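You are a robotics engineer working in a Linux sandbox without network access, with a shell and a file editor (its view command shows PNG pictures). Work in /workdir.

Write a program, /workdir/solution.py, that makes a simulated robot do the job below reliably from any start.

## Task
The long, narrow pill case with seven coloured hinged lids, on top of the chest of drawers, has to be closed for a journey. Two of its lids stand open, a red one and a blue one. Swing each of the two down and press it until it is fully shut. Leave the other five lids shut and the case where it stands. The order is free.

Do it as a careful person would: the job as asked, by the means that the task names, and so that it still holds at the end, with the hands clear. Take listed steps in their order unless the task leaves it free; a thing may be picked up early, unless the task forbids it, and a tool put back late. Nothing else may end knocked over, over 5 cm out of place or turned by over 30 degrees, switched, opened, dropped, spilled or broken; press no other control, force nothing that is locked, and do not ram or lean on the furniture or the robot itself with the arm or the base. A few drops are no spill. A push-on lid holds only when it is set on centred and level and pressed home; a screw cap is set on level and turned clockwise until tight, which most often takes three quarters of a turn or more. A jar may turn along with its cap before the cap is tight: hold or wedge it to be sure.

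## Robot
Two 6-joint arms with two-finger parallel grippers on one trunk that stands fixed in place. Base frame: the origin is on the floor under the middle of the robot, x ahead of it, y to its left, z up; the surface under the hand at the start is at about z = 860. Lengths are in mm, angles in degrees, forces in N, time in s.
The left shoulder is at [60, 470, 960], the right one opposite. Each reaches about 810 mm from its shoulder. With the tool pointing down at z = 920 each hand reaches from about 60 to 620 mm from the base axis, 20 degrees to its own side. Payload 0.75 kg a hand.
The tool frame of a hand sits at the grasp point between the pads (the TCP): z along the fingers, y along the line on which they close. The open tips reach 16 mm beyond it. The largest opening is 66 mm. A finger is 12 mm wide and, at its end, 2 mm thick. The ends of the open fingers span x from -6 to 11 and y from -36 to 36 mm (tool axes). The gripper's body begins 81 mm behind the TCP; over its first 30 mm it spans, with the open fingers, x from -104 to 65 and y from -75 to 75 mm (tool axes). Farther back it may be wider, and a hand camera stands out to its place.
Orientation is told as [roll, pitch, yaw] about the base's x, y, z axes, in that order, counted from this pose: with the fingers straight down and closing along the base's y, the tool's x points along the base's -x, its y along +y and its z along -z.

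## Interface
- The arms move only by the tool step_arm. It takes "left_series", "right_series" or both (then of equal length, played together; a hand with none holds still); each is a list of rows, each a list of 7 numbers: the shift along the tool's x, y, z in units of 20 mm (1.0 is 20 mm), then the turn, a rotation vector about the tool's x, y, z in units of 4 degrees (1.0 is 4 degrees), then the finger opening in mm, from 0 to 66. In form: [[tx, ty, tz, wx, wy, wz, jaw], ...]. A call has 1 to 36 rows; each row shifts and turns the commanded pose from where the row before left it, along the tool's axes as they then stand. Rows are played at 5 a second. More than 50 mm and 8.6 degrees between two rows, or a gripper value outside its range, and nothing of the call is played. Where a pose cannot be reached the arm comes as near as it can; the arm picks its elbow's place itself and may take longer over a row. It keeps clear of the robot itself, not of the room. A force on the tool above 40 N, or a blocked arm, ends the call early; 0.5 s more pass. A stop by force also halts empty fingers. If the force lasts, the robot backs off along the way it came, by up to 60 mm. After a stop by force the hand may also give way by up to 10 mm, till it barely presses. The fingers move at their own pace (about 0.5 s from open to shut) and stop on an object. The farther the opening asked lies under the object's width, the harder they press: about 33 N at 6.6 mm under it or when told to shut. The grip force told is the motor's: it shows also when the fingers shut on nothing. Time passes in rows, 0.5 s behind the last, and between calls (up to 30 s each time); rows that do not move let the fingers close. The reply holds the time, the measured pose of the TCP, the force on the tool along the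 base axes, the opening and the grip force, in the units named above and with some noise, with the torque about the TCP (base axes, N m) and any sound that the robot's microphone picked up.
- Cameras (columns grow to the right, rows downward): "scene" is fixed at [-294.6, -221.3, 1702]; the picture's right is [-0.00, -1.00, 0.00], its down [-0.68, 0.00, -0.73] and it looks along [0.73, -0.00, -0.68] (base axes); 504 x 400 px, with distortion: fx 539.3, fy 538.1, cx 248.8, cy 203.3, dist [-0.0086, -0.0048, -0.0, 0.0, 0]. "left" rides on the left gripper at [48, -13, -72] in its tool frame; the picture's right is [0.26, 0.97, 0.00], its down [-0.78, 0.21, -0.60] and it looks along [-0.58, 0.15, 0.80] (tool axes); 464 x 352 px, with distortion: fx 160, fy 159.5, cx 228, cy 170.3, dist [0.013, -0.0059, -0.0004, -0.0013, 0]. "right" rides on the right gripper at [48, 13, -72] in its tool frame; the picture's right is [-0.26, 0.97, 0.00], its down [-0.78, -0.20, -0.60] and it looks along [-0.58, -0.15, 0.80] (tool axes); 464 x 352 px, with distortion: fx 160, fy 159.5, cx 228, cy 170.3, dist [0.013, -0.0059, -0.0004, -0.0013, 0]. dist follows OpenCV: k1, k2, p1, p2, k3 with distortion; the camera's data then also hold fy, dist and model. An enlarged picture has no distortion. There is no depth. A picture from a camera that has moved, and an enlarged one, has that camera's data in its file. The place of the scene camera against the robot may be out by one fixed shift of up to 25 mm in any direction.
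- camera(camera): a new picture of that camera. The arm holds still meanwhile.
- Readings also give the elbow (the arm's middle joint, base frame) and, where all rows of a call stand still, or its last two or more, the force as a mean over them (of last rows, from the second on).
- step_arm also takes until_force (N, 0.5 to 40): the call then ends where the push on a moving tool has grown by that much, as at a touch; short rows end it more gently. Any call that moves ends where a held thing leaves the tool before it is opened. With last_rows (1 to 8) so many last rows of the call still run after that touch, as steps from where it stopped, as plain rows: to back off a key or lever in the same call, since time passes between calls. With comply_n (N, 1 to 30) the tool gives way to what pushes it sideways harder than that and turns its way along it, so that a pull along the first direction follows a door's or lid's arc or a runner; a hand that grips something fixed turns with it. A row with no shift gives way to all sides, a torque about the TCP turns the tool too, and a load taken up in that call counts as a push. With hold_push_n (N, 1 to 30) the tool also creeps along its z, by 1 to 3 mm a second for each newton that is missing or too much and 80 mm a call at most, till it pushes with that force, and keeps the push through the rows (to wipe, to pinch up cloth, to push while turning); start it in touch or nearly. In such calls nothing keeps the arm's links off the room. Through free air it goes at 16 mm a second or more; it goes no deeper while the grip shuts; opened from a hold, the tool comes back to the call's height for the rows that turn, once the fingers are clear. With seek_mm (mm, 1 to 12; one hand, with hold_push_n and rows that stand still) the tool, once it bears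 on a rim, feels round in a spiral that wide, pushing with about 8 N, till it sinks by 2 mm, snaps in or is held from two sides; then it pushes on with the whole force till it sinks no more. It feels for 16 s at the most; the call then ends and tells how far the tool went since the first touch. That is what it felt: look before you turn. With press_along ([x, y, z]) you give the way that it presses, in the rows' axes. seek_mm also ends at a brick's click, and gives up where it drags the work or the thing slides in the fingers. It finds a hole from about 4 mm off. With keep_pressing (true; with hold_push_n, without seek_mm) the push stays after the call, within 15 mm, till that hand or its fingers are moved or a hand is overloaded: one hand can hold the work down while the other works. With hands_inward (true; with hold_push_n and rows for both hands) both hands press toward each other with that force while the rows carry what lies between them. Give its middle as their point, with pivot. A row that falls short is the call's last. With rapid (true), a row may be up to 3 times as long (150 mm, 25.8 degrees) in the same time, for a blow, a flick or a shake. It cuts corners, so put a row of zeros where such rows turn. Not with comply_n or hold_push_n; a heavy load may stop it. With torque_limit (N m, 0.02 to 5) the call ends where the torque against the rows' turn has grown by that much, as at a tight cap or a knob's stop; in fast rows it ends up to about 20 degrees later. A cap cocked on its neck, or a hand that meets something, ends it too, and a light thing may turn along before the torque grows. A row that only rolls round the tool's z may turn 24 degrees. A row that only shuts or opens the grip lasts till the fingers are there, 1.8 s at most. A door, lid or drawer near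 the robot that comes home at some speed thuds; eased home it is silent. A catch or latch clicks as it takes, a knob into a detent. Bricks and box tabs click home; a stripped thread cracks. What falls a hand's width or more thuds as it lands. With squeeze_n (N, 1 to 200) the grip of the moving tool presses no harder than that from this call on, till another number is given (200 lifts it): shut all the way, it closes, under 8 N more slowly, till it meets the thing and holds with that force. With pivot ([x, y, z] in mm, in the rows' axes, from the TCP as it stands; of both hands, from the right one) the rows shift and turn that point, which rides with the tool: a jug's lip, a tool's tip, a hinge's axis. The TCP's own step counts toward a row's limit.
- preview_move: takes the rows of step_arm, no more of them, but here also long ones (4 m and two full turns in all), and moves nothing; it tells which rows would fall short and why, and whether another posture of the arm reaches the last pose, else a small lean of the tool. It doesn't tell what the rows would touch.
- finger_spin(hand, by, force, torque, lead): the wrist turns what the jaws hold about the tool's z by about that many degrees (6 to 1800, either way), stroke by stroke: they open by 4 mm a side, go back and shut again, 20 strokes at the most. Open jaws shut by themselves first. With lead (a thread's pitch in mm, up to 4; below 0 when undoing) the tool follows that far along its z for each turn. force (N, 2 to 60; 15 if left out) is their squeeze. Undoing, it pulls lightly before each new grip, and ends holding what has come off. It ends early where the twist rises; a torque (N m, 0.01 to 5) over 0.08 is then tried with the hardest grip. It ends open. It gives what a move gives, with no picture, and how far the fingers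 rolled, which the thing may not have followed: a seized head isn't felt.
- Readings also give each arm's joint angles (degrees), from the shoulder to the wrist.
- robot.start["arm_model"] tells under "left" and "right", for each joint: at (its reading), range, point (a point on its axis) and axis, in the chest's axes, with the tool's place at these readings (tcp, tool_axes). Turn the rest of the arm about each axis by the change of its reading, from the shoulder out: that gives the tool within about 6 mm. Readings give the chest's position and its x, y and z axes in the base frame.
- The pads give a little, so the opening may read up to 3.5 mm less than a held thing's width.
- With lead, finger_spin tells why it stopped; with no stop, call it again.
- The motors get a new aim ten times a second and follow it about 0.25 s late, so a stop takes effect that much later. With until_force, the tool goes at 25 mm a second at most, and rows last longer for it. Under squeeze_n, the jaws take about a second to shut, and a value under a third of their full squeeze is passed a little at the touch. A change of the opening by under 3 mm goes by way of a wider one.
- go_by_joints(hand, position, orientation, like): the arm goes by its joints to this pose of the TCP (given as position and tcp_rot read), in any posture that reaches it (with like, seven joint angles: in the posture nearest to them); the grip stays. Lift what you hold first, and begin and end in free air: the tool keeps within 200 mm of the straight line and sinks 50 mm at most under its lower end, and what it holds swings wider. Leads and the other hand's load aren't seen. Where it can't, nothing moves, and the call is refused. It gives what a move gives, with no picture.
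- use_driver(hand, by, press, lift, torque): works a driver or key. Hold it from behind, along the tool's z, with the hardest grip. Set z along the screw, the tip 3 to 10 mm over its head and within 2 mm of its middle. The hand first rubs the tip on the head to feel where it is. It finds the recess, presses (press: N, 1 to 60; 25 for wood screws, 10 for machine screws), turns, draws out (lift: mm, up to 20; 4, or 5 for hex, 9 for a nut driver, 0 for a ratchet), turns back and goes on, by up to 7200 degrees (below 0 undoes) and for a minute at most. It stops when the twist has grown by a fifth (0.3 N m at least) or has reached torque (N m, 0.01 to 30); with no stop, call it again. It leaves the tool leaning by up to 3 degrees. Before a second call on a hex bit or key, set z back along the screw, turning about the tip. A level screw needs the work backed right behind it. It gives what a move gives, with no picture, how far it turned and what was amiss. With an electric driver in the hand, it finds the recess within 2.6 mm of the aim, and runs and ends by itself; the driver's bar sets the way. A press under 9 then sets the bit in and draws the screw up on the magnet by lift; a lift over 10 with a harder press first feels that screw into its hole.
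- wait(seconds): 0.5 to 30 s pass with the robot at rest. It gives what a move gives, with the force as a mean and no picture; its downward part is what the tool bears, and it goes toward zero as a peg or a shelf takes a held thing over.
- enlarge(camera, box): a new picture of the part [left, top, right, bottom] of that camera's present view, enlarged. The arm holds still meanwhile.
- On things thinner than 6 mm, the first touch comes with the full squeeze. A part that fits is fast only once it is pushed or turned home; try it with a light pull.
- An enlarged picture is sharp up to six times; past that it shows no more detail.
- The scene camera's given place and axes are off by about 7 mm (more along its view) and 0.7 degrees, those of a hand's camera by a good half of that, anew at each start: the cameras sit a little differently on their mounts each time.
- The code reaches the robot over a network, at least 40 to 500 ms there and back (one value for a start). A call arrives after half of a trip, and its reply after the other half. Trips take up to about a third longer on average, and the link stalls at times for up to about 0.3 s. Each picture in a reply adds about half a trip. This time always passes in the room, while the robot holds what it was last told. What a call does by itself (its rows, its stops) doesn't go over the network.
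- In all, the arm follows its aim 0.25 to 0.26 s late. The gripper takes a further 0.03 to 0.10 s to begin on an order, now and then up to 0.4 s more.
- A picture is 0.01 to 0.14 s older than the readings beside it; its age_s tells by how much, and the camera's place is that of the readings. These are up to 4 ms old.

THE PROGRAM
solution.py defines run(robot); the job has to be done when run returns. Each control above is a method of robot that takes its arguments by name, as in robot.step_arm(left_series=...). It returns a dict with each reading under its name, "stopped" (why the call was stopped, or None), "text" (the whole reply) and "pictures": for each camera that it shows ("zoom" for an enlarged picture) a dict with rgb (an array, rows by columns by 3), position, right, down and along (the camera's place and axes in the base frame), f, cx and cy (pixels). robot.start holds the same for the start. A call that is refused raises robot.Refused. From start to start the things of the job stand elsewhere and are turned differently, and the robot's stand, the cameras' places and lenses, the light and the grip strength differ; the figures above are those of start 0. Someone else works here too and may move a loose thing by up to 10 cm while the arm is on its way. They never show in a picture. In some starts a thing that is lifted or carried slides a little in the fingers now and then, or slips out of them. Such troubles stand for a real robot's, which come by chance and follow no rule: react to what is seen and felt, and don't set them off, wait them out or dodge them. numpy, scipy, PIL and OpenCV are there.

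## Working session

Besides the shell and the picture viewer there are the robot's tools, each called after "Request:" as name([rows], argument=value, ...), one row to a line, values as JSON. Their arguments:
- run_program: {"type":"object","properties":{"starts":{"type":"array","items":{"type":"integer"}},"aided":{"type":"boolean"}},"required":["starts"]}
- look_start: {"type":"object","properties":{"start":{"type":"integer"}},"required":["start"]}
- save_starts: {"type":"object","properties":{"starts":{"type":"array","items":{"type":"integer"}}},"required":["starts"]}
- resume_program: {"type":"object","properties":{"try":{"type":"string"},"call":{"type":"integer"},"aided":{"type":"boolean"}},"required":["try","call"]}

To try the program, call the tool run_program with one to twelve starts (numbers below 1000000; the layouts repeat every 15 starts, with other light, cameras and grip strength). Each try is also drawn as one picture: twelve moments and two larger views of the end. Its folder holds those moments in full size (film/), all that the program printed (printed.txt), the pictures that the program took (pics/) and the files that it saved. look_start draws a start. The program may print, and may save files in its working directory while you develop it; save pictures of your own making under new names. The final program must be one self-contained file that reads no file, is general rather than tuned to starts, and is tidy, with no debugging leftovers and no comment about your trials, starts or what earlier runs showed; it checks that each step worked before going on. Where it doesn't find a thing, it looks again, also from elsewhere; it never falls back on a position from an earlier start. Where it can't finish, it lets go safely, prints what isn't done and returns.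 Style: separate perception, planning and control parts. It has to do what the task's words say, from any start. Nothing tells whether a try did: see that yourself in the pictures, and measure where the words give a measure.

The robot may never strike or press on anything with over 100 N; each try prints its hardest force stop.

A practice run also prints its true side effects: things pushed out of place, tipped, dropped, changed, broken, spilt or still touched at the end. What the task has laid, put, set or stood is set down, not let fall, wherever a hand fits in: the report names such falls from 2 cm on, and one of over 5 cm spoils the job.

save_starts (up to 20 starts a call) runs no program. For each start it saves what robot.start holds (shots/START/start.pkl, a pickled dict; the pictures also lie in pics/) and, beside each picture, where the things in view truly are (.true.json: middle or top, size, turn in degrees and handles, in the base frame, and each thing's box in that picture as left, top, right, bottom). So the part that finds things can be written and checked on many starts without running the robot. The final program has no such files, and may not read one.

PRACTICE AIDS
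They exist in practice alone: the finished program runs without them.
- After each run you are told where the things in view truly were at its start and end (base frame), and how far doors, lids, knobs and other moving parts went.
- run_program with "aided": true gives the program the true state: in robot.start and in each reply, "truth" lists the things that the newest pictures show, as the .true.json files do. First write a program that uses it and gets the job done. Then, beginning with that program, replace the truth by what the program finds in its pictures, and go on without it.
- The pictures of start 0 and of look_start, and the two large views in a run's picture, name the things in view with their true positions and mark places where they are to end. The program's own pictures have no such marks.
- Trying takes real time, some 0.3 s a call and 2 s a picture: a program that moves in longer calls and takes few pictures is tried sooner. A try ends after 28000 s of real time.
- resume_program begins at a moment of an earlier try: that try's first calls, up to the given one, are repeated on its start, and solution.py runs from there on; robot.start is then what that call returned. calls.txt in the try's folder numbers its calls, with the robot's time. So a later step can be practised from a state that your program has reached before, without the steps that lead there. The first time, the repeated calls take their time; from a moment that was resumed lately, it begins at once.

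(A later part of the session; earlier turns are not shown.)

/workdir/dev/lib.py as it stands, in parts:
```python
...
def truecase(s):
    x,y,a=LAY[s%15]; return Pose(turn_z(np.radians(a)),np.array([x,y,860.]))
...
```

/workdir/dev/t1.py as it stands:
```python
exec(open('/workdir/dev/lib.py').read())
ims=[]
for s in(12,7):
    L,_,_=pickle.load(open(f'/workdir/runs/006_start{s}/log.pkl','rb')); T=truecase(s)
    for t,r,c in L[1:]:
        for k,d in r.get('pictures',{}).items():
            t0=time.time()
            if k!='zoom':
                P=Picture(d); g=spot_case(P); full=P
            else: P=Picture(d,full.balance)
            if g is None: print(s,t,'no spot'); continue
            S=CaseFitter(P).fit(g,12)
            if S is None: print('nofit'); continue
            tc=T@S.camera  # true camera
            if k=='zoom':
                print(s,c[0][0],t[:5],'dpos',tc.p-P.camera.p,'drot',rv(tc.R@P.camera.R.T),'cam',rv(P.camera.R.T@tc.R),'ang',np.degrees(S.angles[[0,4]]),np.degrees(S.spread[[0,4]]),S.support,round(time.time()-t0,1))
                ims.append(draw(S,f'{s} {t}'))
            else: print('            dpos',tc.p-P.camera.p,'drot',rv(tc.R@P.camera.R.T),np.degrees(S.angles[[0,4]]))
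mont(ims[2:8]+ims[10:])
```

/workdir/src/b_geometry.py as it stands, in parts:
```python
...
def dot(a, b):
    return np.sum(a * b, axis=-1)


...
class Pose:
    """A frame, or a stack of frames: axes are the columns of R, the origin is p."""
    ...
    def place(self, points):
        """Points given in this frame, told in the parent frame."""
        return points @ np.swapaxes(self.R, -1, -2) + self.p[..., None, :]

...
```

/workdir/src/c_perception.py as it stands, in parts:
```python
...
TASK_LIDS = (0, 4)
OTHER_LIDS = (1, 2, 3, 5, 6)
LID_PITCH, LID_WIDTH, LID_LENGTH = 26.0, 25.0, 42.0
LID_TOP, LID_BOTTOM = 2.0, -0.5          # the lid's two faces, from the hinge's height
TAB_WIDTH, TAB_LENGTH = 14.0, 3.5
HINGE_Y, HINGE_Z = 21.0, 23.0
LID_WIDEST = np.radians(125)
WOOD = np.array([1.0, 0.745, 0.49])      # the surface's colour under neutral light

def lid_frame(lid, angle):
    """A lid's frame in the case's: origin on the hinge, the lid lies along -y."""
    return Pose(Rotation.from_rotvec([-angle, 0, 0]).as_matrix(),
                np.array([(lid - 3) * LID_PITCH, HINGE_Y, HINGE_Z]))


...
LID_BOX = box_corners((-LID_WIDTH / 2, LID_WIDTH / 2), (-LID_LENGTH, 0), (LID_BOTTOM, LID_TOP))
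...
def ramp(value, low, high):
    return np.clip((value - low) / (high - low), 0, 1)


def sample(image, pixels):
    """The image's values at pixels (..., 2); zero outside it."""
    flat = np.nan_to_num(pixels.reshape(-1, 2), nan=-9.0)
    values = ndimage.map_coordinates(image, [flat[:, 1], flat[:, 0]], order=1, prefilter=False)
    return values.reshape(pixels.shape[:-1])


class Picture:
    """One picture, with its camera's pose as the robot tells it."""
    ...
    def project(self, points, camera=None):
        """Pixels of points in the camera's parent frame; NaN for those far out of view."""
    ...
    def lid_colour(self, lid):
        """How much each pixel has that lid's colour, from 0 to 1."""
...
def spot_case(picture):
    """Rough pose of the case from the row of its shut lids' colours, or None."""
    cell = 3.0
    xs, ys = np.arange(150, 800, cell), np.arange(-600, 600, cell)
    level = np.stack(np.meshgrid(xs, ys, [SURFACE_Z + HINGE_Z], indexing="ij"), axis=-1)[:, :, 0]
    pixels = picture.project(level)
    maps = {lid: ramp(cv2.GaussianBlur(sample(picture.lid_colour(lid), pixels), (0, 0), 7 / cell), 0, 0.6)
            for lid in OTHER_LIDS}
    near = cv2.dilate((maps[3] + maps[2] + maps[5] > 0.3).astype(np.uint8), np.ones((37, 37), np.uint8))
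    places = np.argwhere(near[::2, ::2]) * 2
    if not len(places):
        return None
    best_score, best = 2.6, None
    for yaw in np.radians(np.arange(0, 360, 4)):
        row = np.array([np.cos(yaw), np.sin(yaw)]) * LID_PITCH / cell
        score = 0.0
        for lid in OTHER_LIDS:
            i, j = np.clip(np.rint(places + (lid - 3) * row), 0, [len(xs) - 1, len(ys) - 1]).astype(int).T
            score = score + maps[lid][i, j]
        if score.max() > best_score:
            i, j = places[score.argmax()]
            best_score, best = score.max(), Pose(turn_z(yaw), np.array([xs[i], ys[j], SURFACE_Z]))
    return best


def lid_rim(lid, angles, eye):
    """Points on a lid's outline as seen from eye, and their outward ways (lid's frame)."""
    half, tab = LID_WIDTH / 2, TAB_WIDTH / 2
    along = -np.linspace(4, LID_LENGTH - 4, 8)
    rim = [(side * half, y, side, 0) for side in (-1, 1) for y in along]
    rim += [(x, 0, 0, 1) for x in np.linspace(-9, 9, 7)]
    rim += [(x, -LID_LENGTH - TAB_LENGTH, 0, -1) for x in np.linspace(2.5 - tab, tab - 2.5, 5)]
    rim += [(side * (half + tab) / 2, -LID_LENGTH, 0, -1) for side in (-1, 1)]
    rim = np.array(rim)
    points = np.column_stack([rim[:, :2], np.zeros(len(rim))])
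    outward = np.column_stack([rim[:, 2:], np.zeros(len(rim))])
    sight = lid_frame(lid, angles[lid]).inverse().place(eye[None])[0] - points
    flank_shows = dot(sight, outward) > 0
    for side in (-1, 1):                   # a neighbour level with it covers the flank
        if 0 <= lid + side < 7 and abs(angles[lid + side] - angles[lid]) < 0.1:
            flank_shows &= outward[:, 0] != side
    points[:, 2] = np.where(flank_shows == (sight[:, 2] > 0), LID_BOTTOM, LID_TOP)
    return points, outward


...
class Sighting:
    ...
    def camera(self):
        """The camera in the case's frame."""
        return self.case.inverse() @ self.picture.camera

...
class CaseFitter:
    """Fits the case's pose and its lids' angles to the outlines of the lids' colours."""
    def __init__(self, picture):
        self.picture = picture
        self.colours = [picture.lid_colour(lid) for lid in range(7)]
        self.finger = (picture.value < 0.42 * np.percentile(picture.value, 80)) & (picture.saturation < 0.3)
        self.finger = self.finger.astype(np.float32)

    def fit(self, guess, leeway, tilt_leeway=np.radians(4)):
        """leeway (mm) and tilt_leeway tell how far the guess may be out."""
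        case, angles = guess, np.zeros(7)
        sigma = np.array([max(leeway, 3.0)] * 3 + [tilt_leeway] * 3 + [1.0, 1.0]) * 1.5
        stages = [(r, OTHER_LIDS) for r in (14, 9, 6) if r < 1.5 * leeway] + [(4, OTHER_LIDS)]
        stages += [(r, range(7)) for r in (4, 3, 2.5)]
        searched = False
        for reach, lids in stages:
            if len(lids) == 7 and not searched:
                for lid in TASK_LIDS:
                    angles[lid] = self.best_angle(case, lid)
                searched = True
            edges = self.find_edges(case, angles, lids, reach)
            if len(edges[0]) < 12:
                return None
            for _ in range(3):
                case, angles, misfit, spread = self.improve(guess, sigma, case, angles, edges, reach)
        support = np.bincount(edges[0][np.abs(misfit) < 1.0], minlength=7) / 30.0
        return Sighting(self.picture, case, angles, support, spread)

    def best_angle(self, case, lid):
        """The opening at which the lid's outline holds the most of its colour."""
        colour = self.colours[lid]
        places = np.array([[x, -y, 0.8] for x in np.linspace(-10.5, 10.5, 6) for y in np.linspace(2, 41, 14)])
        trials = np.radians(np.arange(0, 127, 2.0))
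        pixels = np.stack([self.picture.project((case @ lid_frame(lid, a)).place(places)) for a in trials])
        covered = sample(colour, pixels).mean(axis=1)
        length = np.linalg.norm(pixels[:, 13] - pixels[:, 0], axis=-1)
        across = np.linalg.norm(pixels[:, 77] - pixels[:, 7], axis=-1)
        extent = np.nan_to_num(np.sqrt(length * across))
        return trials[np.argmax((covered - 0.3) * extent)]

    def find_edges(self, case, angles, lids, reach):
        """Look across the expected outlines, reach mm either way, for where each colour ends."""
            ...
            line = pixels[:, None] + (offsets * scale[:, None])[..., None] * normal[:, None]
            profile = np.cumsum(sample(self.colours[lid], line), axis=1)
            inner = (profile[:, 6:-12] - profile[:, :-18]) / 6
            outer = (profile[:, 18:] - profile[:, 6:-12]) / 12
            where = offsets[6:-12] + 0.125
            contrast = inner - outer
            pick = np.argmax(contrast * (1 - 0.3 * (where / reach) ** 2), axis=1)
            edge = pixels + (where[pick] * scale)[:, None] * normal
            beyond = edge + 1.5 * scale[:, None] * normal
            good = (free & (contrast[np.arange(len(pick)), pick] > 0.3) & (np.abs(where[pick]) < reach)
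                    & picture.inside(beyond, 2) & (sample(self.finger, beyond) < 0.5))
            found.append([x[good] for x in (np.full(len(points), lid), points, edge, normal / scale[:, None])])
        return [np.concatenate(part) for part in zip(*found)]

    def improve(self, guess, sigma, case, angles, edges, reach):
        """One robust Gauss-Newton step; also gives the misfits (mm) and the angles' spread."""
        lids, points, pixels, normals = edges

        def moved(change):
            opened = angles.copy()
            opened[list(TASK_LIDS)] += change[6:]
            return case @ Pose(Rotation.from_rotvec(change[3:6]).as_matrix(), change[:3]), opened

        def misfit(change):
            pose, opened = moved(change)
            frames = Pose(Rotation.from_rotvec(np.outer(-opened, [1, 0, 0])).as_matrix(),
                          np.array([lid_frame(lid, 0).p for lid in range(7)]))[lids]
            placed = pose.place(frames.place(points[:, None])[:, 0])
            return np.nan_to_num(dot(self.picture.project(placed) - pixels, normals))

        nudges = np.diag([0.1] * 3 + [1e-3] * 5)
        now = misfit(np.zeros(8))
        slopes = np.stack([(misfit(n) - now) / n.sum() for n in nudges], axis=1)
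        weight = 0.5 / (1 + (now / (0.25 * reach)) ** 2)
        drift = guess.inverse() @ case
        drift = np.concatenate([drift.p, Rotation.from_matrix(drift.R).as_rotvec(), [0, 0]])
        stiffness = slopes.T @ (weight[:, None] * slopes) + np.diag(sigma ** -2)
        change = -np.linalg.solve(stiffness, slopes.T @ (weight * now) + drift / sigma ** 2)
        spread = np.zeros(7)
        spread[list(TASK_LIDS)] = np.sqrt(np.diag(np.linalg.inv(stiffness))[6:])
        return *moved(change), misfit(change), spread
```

View /workdir/pics/m0.png

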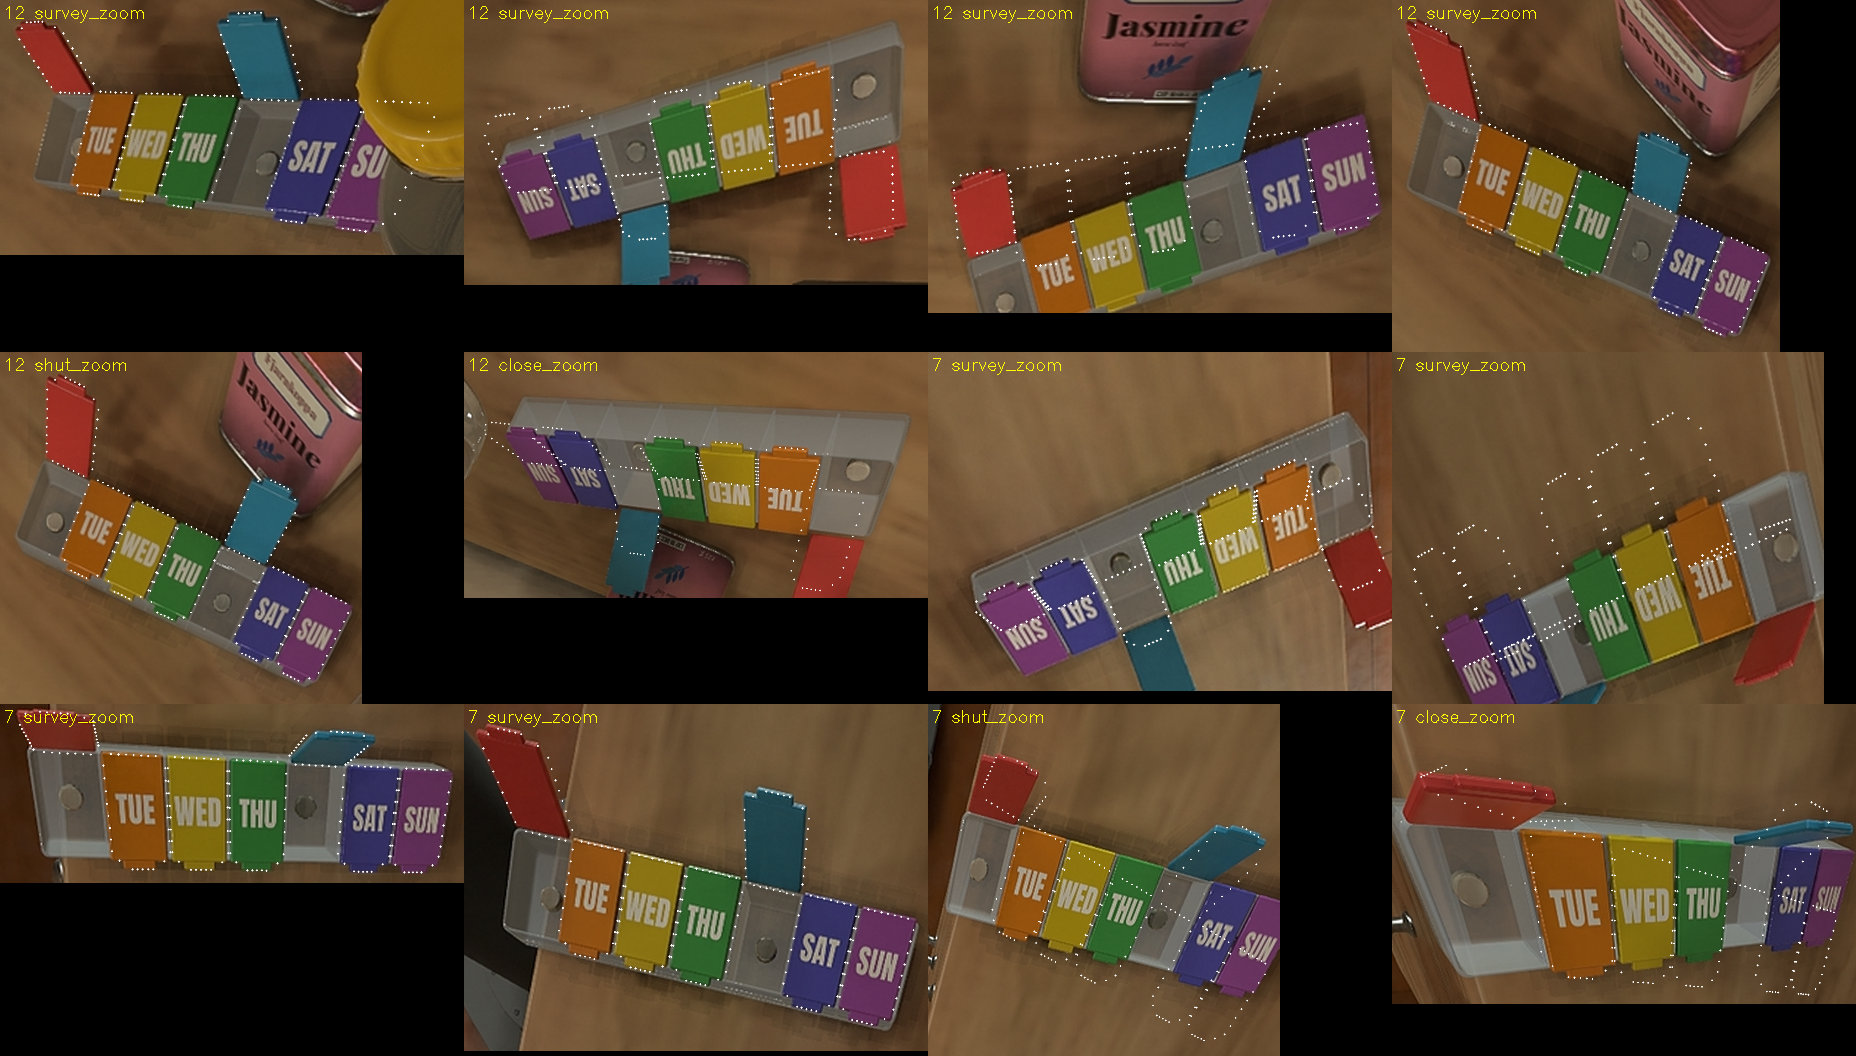

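```bash
cd /workdir; python3 - <<'E'
s=open('src/c_perception.py').read()
s=s.replace("""    maps = {lid: ramp(cv2.GaussianBlur(sample(picture.lid_colour(lid), pixels), (0, 0), 7 / cell), 0, 0.6)
            for lid in OTHER_LIDS}
""","""    maps = {}
    for lid in OTHER_LIDS:
        colour = cv2.morphologyEx(sample(picture.lid_colour(lid), pixels), cv2.MORPH_CLOSE, np.ones((5, 5)))
        maps[lid] = np.sqrt(cv2.GaussianBlur(colour, (0, 0), 11 / cell))
""")
s=s.replace("maps[3] + maps[2] + maps[5] > 0.3","maps[3] + maps[2] + maps[5] > 0.45").replace("best_score, best = 2.6, None","best_score, best = 2.3, None")
s=s.replace("""        self.colours = [picture.lid_colour(lid) for lid in range(7)]
""","""        self.plain_colours = [picture.lid_colour(lid) for lid in range(7)]
        self.colours = list(self.plain_colours)
""")
s=s.replace("""        stages = [(r, OTHER_LIDS) for r in (14, 9, 6) if r < 1.5 * leeway] + [(4, OTHER_LIDS)]
        stages += [(r, range(7)) for r in (4, 3, 2.5)]
        searched = False
        for reach, lids in stages:
            if len(lids) == 7 and not searched:
                for lid in TASK_LIDS:
                    angles[lid] = self.best_angle(case, lid)
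                searched = True
            edges = self.find_edges(case, angles, lids, reach)
            if len(edges[0]) < 12:
                return None
            for _ in range(3):
                case, angles, misfit, spread = self.improve(guess, sigma, case, angles, edges, reach)
""","""        for lid in OTHER_LIDS:
            self.colours[lid] = self.without_lettering(case, lid, leeway)
        stages = [(r, OTHER_LIDS) for r in (20, 14, 9, 6, 4) if r < 2 * leeway or r == 4]
        stages += [(r, range(7)) for r in (4, 3, 2.5)]
        searched = False
        for reach, lids in stages:
            if len(lids) == 7 and not searched:
                for lid in TASK_LIDS:
                    angles[lid] = self.best_angle(case, lid)
                searched = True
            edges = self.find_edges(case, angles, lids, reach)
            if len(edges[0]) < 12:
                return None
            for _ in range(3):
                case, angles, misfit, spread = self.improve(guess, sigma, case, angles, edges, reach)
""")
s=s.replace('''    def best_angle(self, case, lid):''','''    def without_lettering(self, case, lid, leeway):
        """A shut lid's colour near its expected place, with the white letters filled in."""
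        picture, colour = self.picture, self.plain_colours[lid]
        corners = (case @ lid_frame(lid, 0)).place(LID_BOX)
        pixels = picture.project(corners)
        if not np.isfinite(pixels).all():
            return np.zeros_like(colour)
        scale = picture.focal[0] / ((corners.mean(axis=0) - picture.camera.p) @ picture.camera.R[:, 2])
        outside = np.ones(colour.shape, np.uint8)
        cv2.fillConvexPoly(outside, cv2.convexHull(np.rint(pixels).astype(np.int32)), 0)
        distance = cv2.distanceTransform(outside, cv2.DIST_L2, 3) / scale
        colour = colour * (distance < 6 + 1.5 * leeway)
        gap = np.ones((2 * int(1.5 * scale + 0.7) + 1,) * 2, np.uint8)
        count, labels = cv2.connectedComponents(cv2.dilate((colour > 0.5).astype(np.uint8), gap))
        if count < 2:
            return colour
        share = np.bincount(labels.ravel(), (colour / (1 + distance)).ravel())[1:]
        patch = cv2.findNonZero(((labels == 1 + share.argmax()) & (colour > 0.5)).astype(np.uint8))
        filled = cv2.fillConvexPoly(np.zeros(colour.shape, np.uint8), cv2.convexHull(patch), 1)
        core = cv2.distanceTransform(filled, cv2.DIST_L2, 3) > max(1.8 * scale, 1.2)
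        return np.maximum(colour * (labels == 1 + share.argmax()), core).astype(np.float32)

    def best_angle(self, case, lid):''')
s=s.replace("weight = 0.5 / (1 + (now / (0.25 * reach)) ** 2)","weight = (3.0 / reach) ** 2 / (1 + (now / (0.3 * reach)) ** 2)")
open('src/c_perception.py','w').write(s)
E
python3 dev/t1.py
```

```text
            dpos [14.7  4.9 14.3] drot [3.3 4.3 0.1] [112.2 108.7]
12 l surve dpos [11.6  3.3  2.5] drot [2.5 3.7 0.2] cam [-3.7  2.2 -1.4] ang [110.6 109.6] [0.9 0.8] [0.7 0.9 0.9 1.  0.5 0.7 1. ] 0.1
            dpos [ 0.4 14.7  7.1] drot [-0.  -0.1 -0.4] [110.2 108.3]
12 s surve dpos [-0.4 13.  -0.7] drot [-0.3 -0.2 -0.4] cam [0.2 0.  0.5] ang [110. 109.] [1.1 1. ] [1.  0.5 1.  1.  1.  0.7 1. ] 0.1
            dpos [28.5 21.2 38.2] drot [-3.   4.6  3.1] [112.2 114.3]
12 r surve dpos [-2.   0.  12.8] drot [ 1.3 -0.2  2.9] cam [-1.4 -0.4 -2.9] ang [109.1 109.6] [1.1 1.2] [0.7 0.8 0.9 0.7 0.7 1.  0.3] 0.1
            dpos [-15.3   3.7 -13. ] drot [-2.  -0.7  0.8] [101.5 100.9]
12 r surve dpos [-6.  -8.4 -6.8] drot [-0.4  0.9  1.7] cam [ 0.7  1.4 -1.3] ang [105.5 106.3] [1.1 0.9] [0.8 0.6 0.7 0.9 0.8 0.8 0.9] 0.1
            dpos [-25.6  -7.8 -20.4] drot [-1.  -1.3  1.9] [101.3 102.9]
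12 r surve dpos [ -9.2 -13.2 -10.3] drot [0.1 1.4 2.1] cam [-1.7  0.  -1.8] ang [106.9 106.8] [1.2 0.9] [1.  0.5 0.8 1.  0.8 0.7 1. ] 0.1
            dpos [31.2 18.2  8.5] drot [-3.5  7.8  2.6] [110.7 112.5]
12 r surve dpos [14.7  4.9  2.3] drot [-1.3  5.1  2.6] cam [-4.5 -1.5 -3.4] ang [111.2 111.6] [1.8 1.8] [0.7 0.6 0.7 0.7 0.8 1.  0.7] 0.1
            dpos [-24.3  -4.6  -5. ] drot [-0.2 -1.   2.2] [ 92.9 104.9]
12 r shut_ dpos [-15.5  -5.4  -6.6] drot [0.2 0.2 2.1] cam [ 0.   0.1 -2.1] ang [106.4 107.2] [0.9 0.9] [0.7 0.6 0.8 1.  0.9 1.  0.9] 0.1
            dpos [ 3.3 -9.5 -8.6] drot [-1.9  0.  -1.9] [130.   96.8]
12 r close dpos [  6.5 -12.3  -3.9] drot [-1.5  1.3 -1.5] cam [ 1.9 -1.  -1.3] ang [126.  111.4] [3.1 1.7] [1.  0.8 0.9 1.  0.4 0.8 1. ] 0.1
            dpos [ 64.2  41.7 -39.3] drot [-5.2  5.2 -6.5] [124. 122.]
7 l surve dpos [ -2.6  21.5 -12.8] drot [-0.6 -0.6  0.2] cam [ 0.6 -0.6  0. ] ang [116.2 115.4] [0.7 0.6] [0.5 0.7 0.7 0.8 0.6 0.7 0.7] 0.1
            dpos [-18.5 -38.3  15.2] drot [1.4 1.1 1.5] [108.2 107.5]
7 s surve dpos [-17.4 -18.4  11.2] drot [0.7 0.9 0.7] cam [-0.2 -1.2  0.6] ang [110.7 109.8] [1.2 1. ] [0.9 1.  0.9 1.  0.5 0.7 1. ] 0.1
            dpos [  4.6 -29.  -27.1] drot [5.1 1.7 1.1] [101.2  99.6]
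7 r surve dpos [ -1.1 -11.5 -12.9] drot [1.7 1.2 0.4] cam [-1.3  1.3  1. ] ang [105.4 107. ] [1.1 1.1] [0.5 1.  1.  1.  0.3 0.8 0.8] 0.1
            dpos [ -1.8  -2.3 -13.9] drot [-1.4 -1.6 -0.7] [105.9 104.8]
7 r surve dpos [ 5.2 -1.7 -8.5] drot [-1.3 -0.3 -1. ] cam [ 1.5 -0.8 -0.1] ang [108.3 108.1] [1. 1.] [0.8 0.6 1.  1.  0.7 0.7 1. ] 0.1
            dpos [ 13.3  37.6 -10. ] drot [-8.5  1.5 -1.6] [119.2 116. ]
7 r surve dpos [18.5  2.7 -3.2] drot [-2.9  2.4 -1.4] cam [-2.7 -2.7 -1.2] ang [111.7 111. ] [1.3 1.3] [0.5 0.8 1.  1.  0.5 0.7 1. ] 0.1
            dpos [-18.6 -56.6 -18.8] drot [ 7.6 -2.2 -1. ] [100.9 101.9]
7 r surve dpos [ -0.9 -26.9 -13.5] drot [2.7 0.7 0.2] cam [ 2.8  0.2 -0.3] ang [105.4 105.8] [0.9 0.9] [0.3 1.  1.  0.9 0.5 1.  0.9] 0.1
            dpos [ 15.7 -23.6  -0.8] drot [0.4 2.3 0.2] [105.4 105.9]
7 r shut_ dpos [  2.8 -12.5 -10.3] drot [-1.1  0.1 -0.4] cam [-1.1 -0.5  0. ] ang [107.5 108.2] [1.4 1.4] [0.7 0.8 0.8 1.  0.7 0.7 1. ] 0.1
            dpos [15.9 -0.6 -1.2] drot [-3.3 -0.1 -1.9] [113.6 111.9]
7 r close dpos [16.  -4.7 -0.5] drot [-2.2  0.  -1.6] cam [-2.6 -0.3 -0.7] ang [111.6 110.9] [0.7 0.8] [0.8 0.9 1.  1.  0.7 0.6 1. ] 0.1
```

```bash
cd /workdir; cat > dev/t2.py <<'E'
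exec(open('/workdir/dev/lib.py').read())
out=[]
for s,idx in((7,(4,7)),(12,(5,7))):
    L,_,_=pickle.load(open(f'/workdir/runs/006_start{s}/log.pkl','rb')); n=0
    for t,r,c in L[1:]:
        for k,d in r.get('pictures',{}).items():
            if k!='zoom': full=Picture(d); g=spot_case(full); continue
            if n in idx:
                P=Picture(d,full.balance); S=CaseFitter(P).fit(g,12)
                K=6
                def rect(fr,xs,ys,z):
                    X=np.stack(np.meshgrid(np.arange(*xs,1/K),np.arange(*ys,-1/K),[z]),-1)[:,:,0]
                    u=P.project(fr.place(X.reshape(-1,3))).reshape(X.shape[:2]+(2,)).astype('f4')
                    im=cv2.remap(P.rgb[:,:,::-1].astype('u1'),u[...,0],u[...,1],cv2.INTER_CUBIC)
                    for y in(0,-42,-45.5): im[int((ys[0]-y)*K),::3]=255
                    for x in np.arange(-3,4)*26:
                        for e in(-12.5,12.5):
                            j=int((x+e-xs[0])*K)
                            if 0<=j<im.shape[1]: im[::4,j]=255
                    return im
                a=rect(S.case@lid_frame(3,0),(-96,96),(6,-50),2)
                b=[rect(S.case@lid_frame(l,S.angles[l]),(-18,18),(6,-50),-.5) for l in(0,4)]
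                out.append(np.hstack([a]+b))
            n+=1
cv2.imwrite('pics/m0.png',np.vstack(out))
E
python3 dev/t2.py
```

```text
(no output)
```

View /workdir/pics/m0.png

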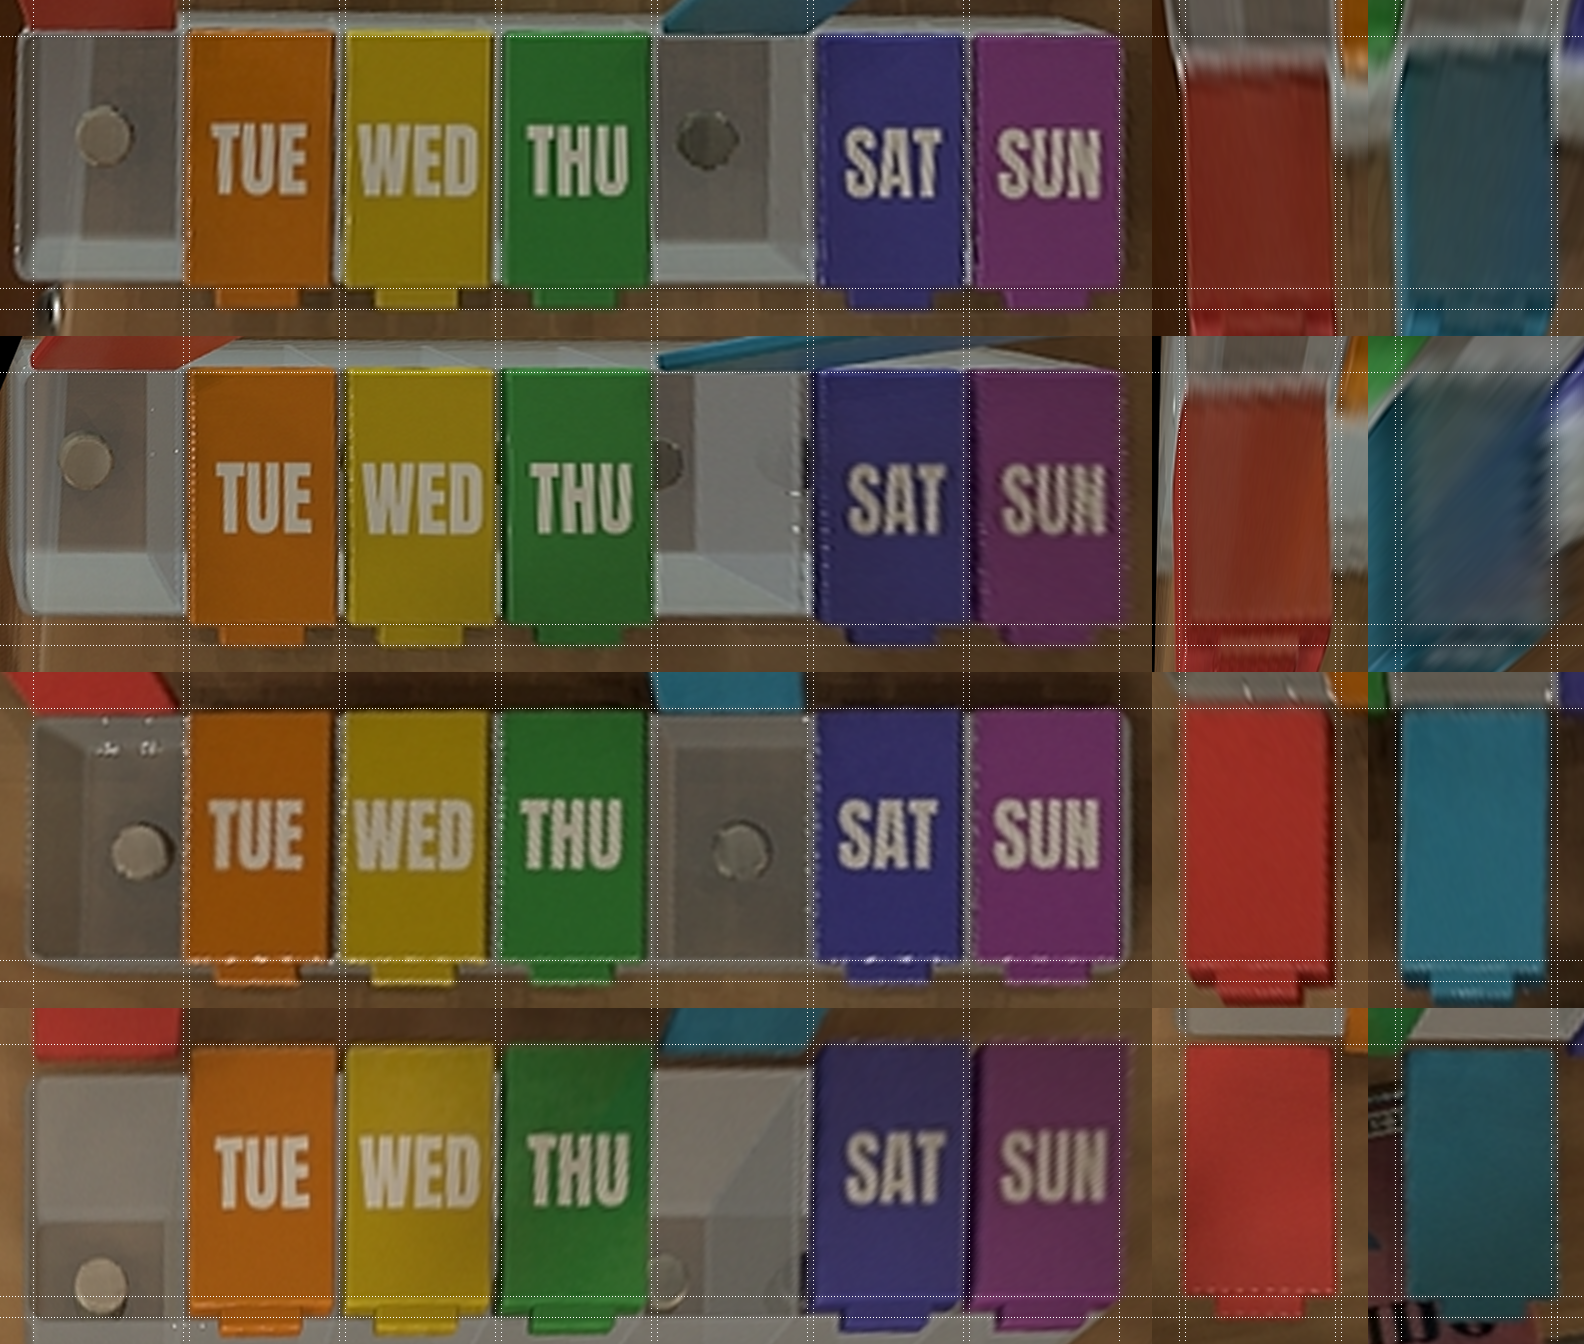

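```bash
cd /workdir; python3 - <<'E'
s=open('src/c_perception.py').read()
s=s.replace("""TAB_WIDTH, TAB_LENGTH = 14.0, 3.5
""","""TAB_WIDTH, TAB_LENGTH = 14.0, 3.5
TAB_TOP, TAB_BOTTOM = 1.0, -1.0
LID_BACK = 0.0
""")
s=s.replace("rim += [(x, 0, 0, 1) for x in","rim += [(x, LID_BACK, 0, 1) for x in")
s=s.replace("""    points[:, 2] = np.where(flank_shows == (sight[:, 2] > 0), LID_BOTTOM, LID_TOP)
""","""    on_tab = points[:, 1] < -LID_LENGTH
    points[:, 2] = np.where(flank_shows == (sight[:, 2] > 0),
                            np.where(on_tab, TAB_BOTTOM, LID_BOTTOM), np.where(on_tab, TAB_TOP, LID_TOP))
""")
s=s.replace("""            beyond = edge + 1.5""","""            if reach <= 3 and MIX:
                edge = self.sharpen(edge, normal, scale)
            beyond = edge + 1.5""")
s=s.replace('''    def improve(self''','''    def sharpen(self, edge, normal, scale):
        """Move edge points to where the colour is half way between its two sides."""
        window = np.maximum(1.2 * scale, 2.0)
        line = edge[:, None] + (np.linspace(-1, 1, 13) * window[:, None])[..., None] * normal[:, None]
        colour = np.stack([sample(self.picture.rgb[..., c], line) for c in range(3)], axis=-1)
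        colour -= colour.mean(axis=-1, keepdims=True) * MIXG
        change = (colour[:, 0] - colour[:, -1])[:, None]
        share = dot(colour - colour[:, -1:], change) / np.maximum(dot(change, change), 1.0)
        return edge + ((2 * np.clip(share, 0, 1).mean(axis=1) - 1) * window)[:, None] * normal

    def improve(self''')
s=s.replace("WOOD = np","MIX,MIXG=True,1.0\nWOOD = np")
open('src/c_perception.py','w').write(s)
E
cat > dev/t3.py <<'E'
exec(open('/workdir/dev/lib.py').read())
from scipy.optimize import least_squares
D=[]
for s in(12,7):
    L,_,_=pickle.load(open(f'/workdir/runs/006_start{s}/log.pkl','rb')); T=truecase(s)
    for t,r,c in L[1:]:
        for k,d in r.get('pictures',{}).items():
            if k!='zoom': full=Picture(d); g=spot_case(full)
            else: D.append((s,c[0],Picture(d,full.balance),g))
def ev(tag):
    R=[]
    for s,c,P,g in D:
        S=CaseFitter(P).fit(g,12,np.radians(1 if c=='scene' else 3)); tc=truecase(s)@S.camera
        R.append([*(np.degrees(S.angles[[0,4]])-110),*(tc.p-P.camera.p)*(c!='scene'),S.support.mean()*100])
    R=np.array(R); print(tag,'median abs',np.median(np.abs(R),0),'max',np.abs(R).max(0),'mean',R.mean(0))
names=['LID_WIDTH','LID_LENGTH','TAB_LENGTH','LID_TOP','LID_BOTTOM','TAB_TOP','TAB_BOTTOM','LID_BACK']
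init=[globals()[n] for n in names]
for MIX,MIXG in((False,0),(True,0.0),(True,1.0)):
    globals().update(zip(names,init)); ev(f'{MIX} {MIXG} before')
    for it in range(2):
        data=[]
        for s,c,P,g in D:
            F=CaseFitter(P); S=F.fit(g,12); ang=np.radians([110,0,0,0,110,0,0.]); case=S.case
            E=F.find_edges(case,ang,range(7),3); eye=S.camera.p
            idx=np.array([np.abs(lid_rim(l,ang,eye)[0]-p).sum(1).argmin() for l,p in zip(E[0],E[1])])
            data.append((P,case,ang,eye,E,idx))
        def res1(d,x):
            P,case,ang,eye,E,idx=d
            pts=np.array([lid_frame(l,ang[l]).place(lid_rim(l,ang,eye)[0]) for l in range(7)])[E[0],idx]
            return np.nan_to_num(dot(P.project((case@Pose(Rotation.from_rotvec(x[3:]/100).as_matrix(),x[:3])).place(pts))-E[2],E[3]))
        def res(x):
            globals().update(zip(names,x[:8]))
            return np.concatenate([res1(d,x[8+6*i:14+6*i]) for i,d in enumerate(data)]+[(x[:8]-init)*.3])
        x0=np.concatenate([[globals()[n] for n in names],np.zeros(6*len(data))])
        import scipy.sparse as sp
        n=[len(d[5]) for d in data]; Sp=np.zeros((sum(n)+8,len(x0))); Sp[:,:8]=1; o=0
        for i,k in enumerate(n): Sp[o:o+k,8+6*i:14+6*i]=1; o+=k
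        r=least_squares(res,x0,loss='cauchy',f_scale=.4,jac_sparsity=Sp,diff_step=None,max_nfev=25); res(r.x)
    print('  ',dict(zip(names,r.x[:8].round(2).tolist())),np.median(np.abs(r.fun))); ev('   after')
E
python3 dev/t3.py
```

```text
False 0 before median abs [ 2.2  1.4  5.   6.2  7.7 82.4] max [15.9  4.7 19.1 28.7 15.3 89.5] mean [ 0.8 -0.2  1.9 -5.2 -4.9 80.7]
   {'LID_WIDTH': 23.75, 'LID_LENGTH': 41.8, 'TAB_LENGTH': 3.22, 'LID_TOP': 1.73, 'LID_BOTTOM': 0.36, 'TAB_TOP': 1.89, 'TAB_BOTTOM': -0.81, 'LID_BACK': -0.16} 0.2536136086673457
   after median abs [ 1.3  1.   5.5  5.2  9.8 92.4] max [ 4.5  3.6 15.4 14.7 13.4 98.6] mean [-0.6 -0.9  2.3 -4.2 -6.7 92.6]
True 0.0 before median abs [ 1.8  1.5  5.9  6.3  6.4 87.6] max [15.2  3.6 17.3 18.1 11.9 97.1] mean [ 0.8 -0.1  2.8 -4.5 -4.5 87.2]
   {'LID_WIDTH': 24.17, 'LID_LENGTH': 41.89, 'TAB_LENGTH': 3.45, 'LID_TOP': 1.72, 'LID_BOTTOM': -0.13, 'TAB_TOP': 1.42, 'TAB_BOTTOM': -0.54, 'LID_BACK': -0.06} 0.19181843415456265
   after median abs [ 1.6  1.4  4.6  6.6  6.9 90.7] max [  3.4   3.   16.1  17.3  13.8 100. ] mean [-0.6 -0.7  2.9 -4.1 -6.  91.5]
True 1.0 before median abs [ 1.5  1.1  5.   7.6  5.8 87.9] max [13.9  3.3 15.9 18.9 13.3 93.3] mean [ 0.9  0.2  3.5 -5.3 -4.5 85.9]
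   {'LID_WIDTH': 23.84, 'LID_LENGTH': 41.9, 'TAB_LENGTH': 3.38, 'LID_TOP': 1.76, 'LID_BOTTOM': -0.06, 'TAB_TOP': 1.77, 'TAB_BOTTOM': -0.63, 'LID_BACK': -0.14} 0.1654183651779614
   after median abs [ 1.1  1.   3.5  6.9  7.9 91.7] max [  4.2   2.9  16.4  13.7  14.2 100. ] mean [-0.7 -0.7  3.3 -4.9 -6.2 92.9]
```

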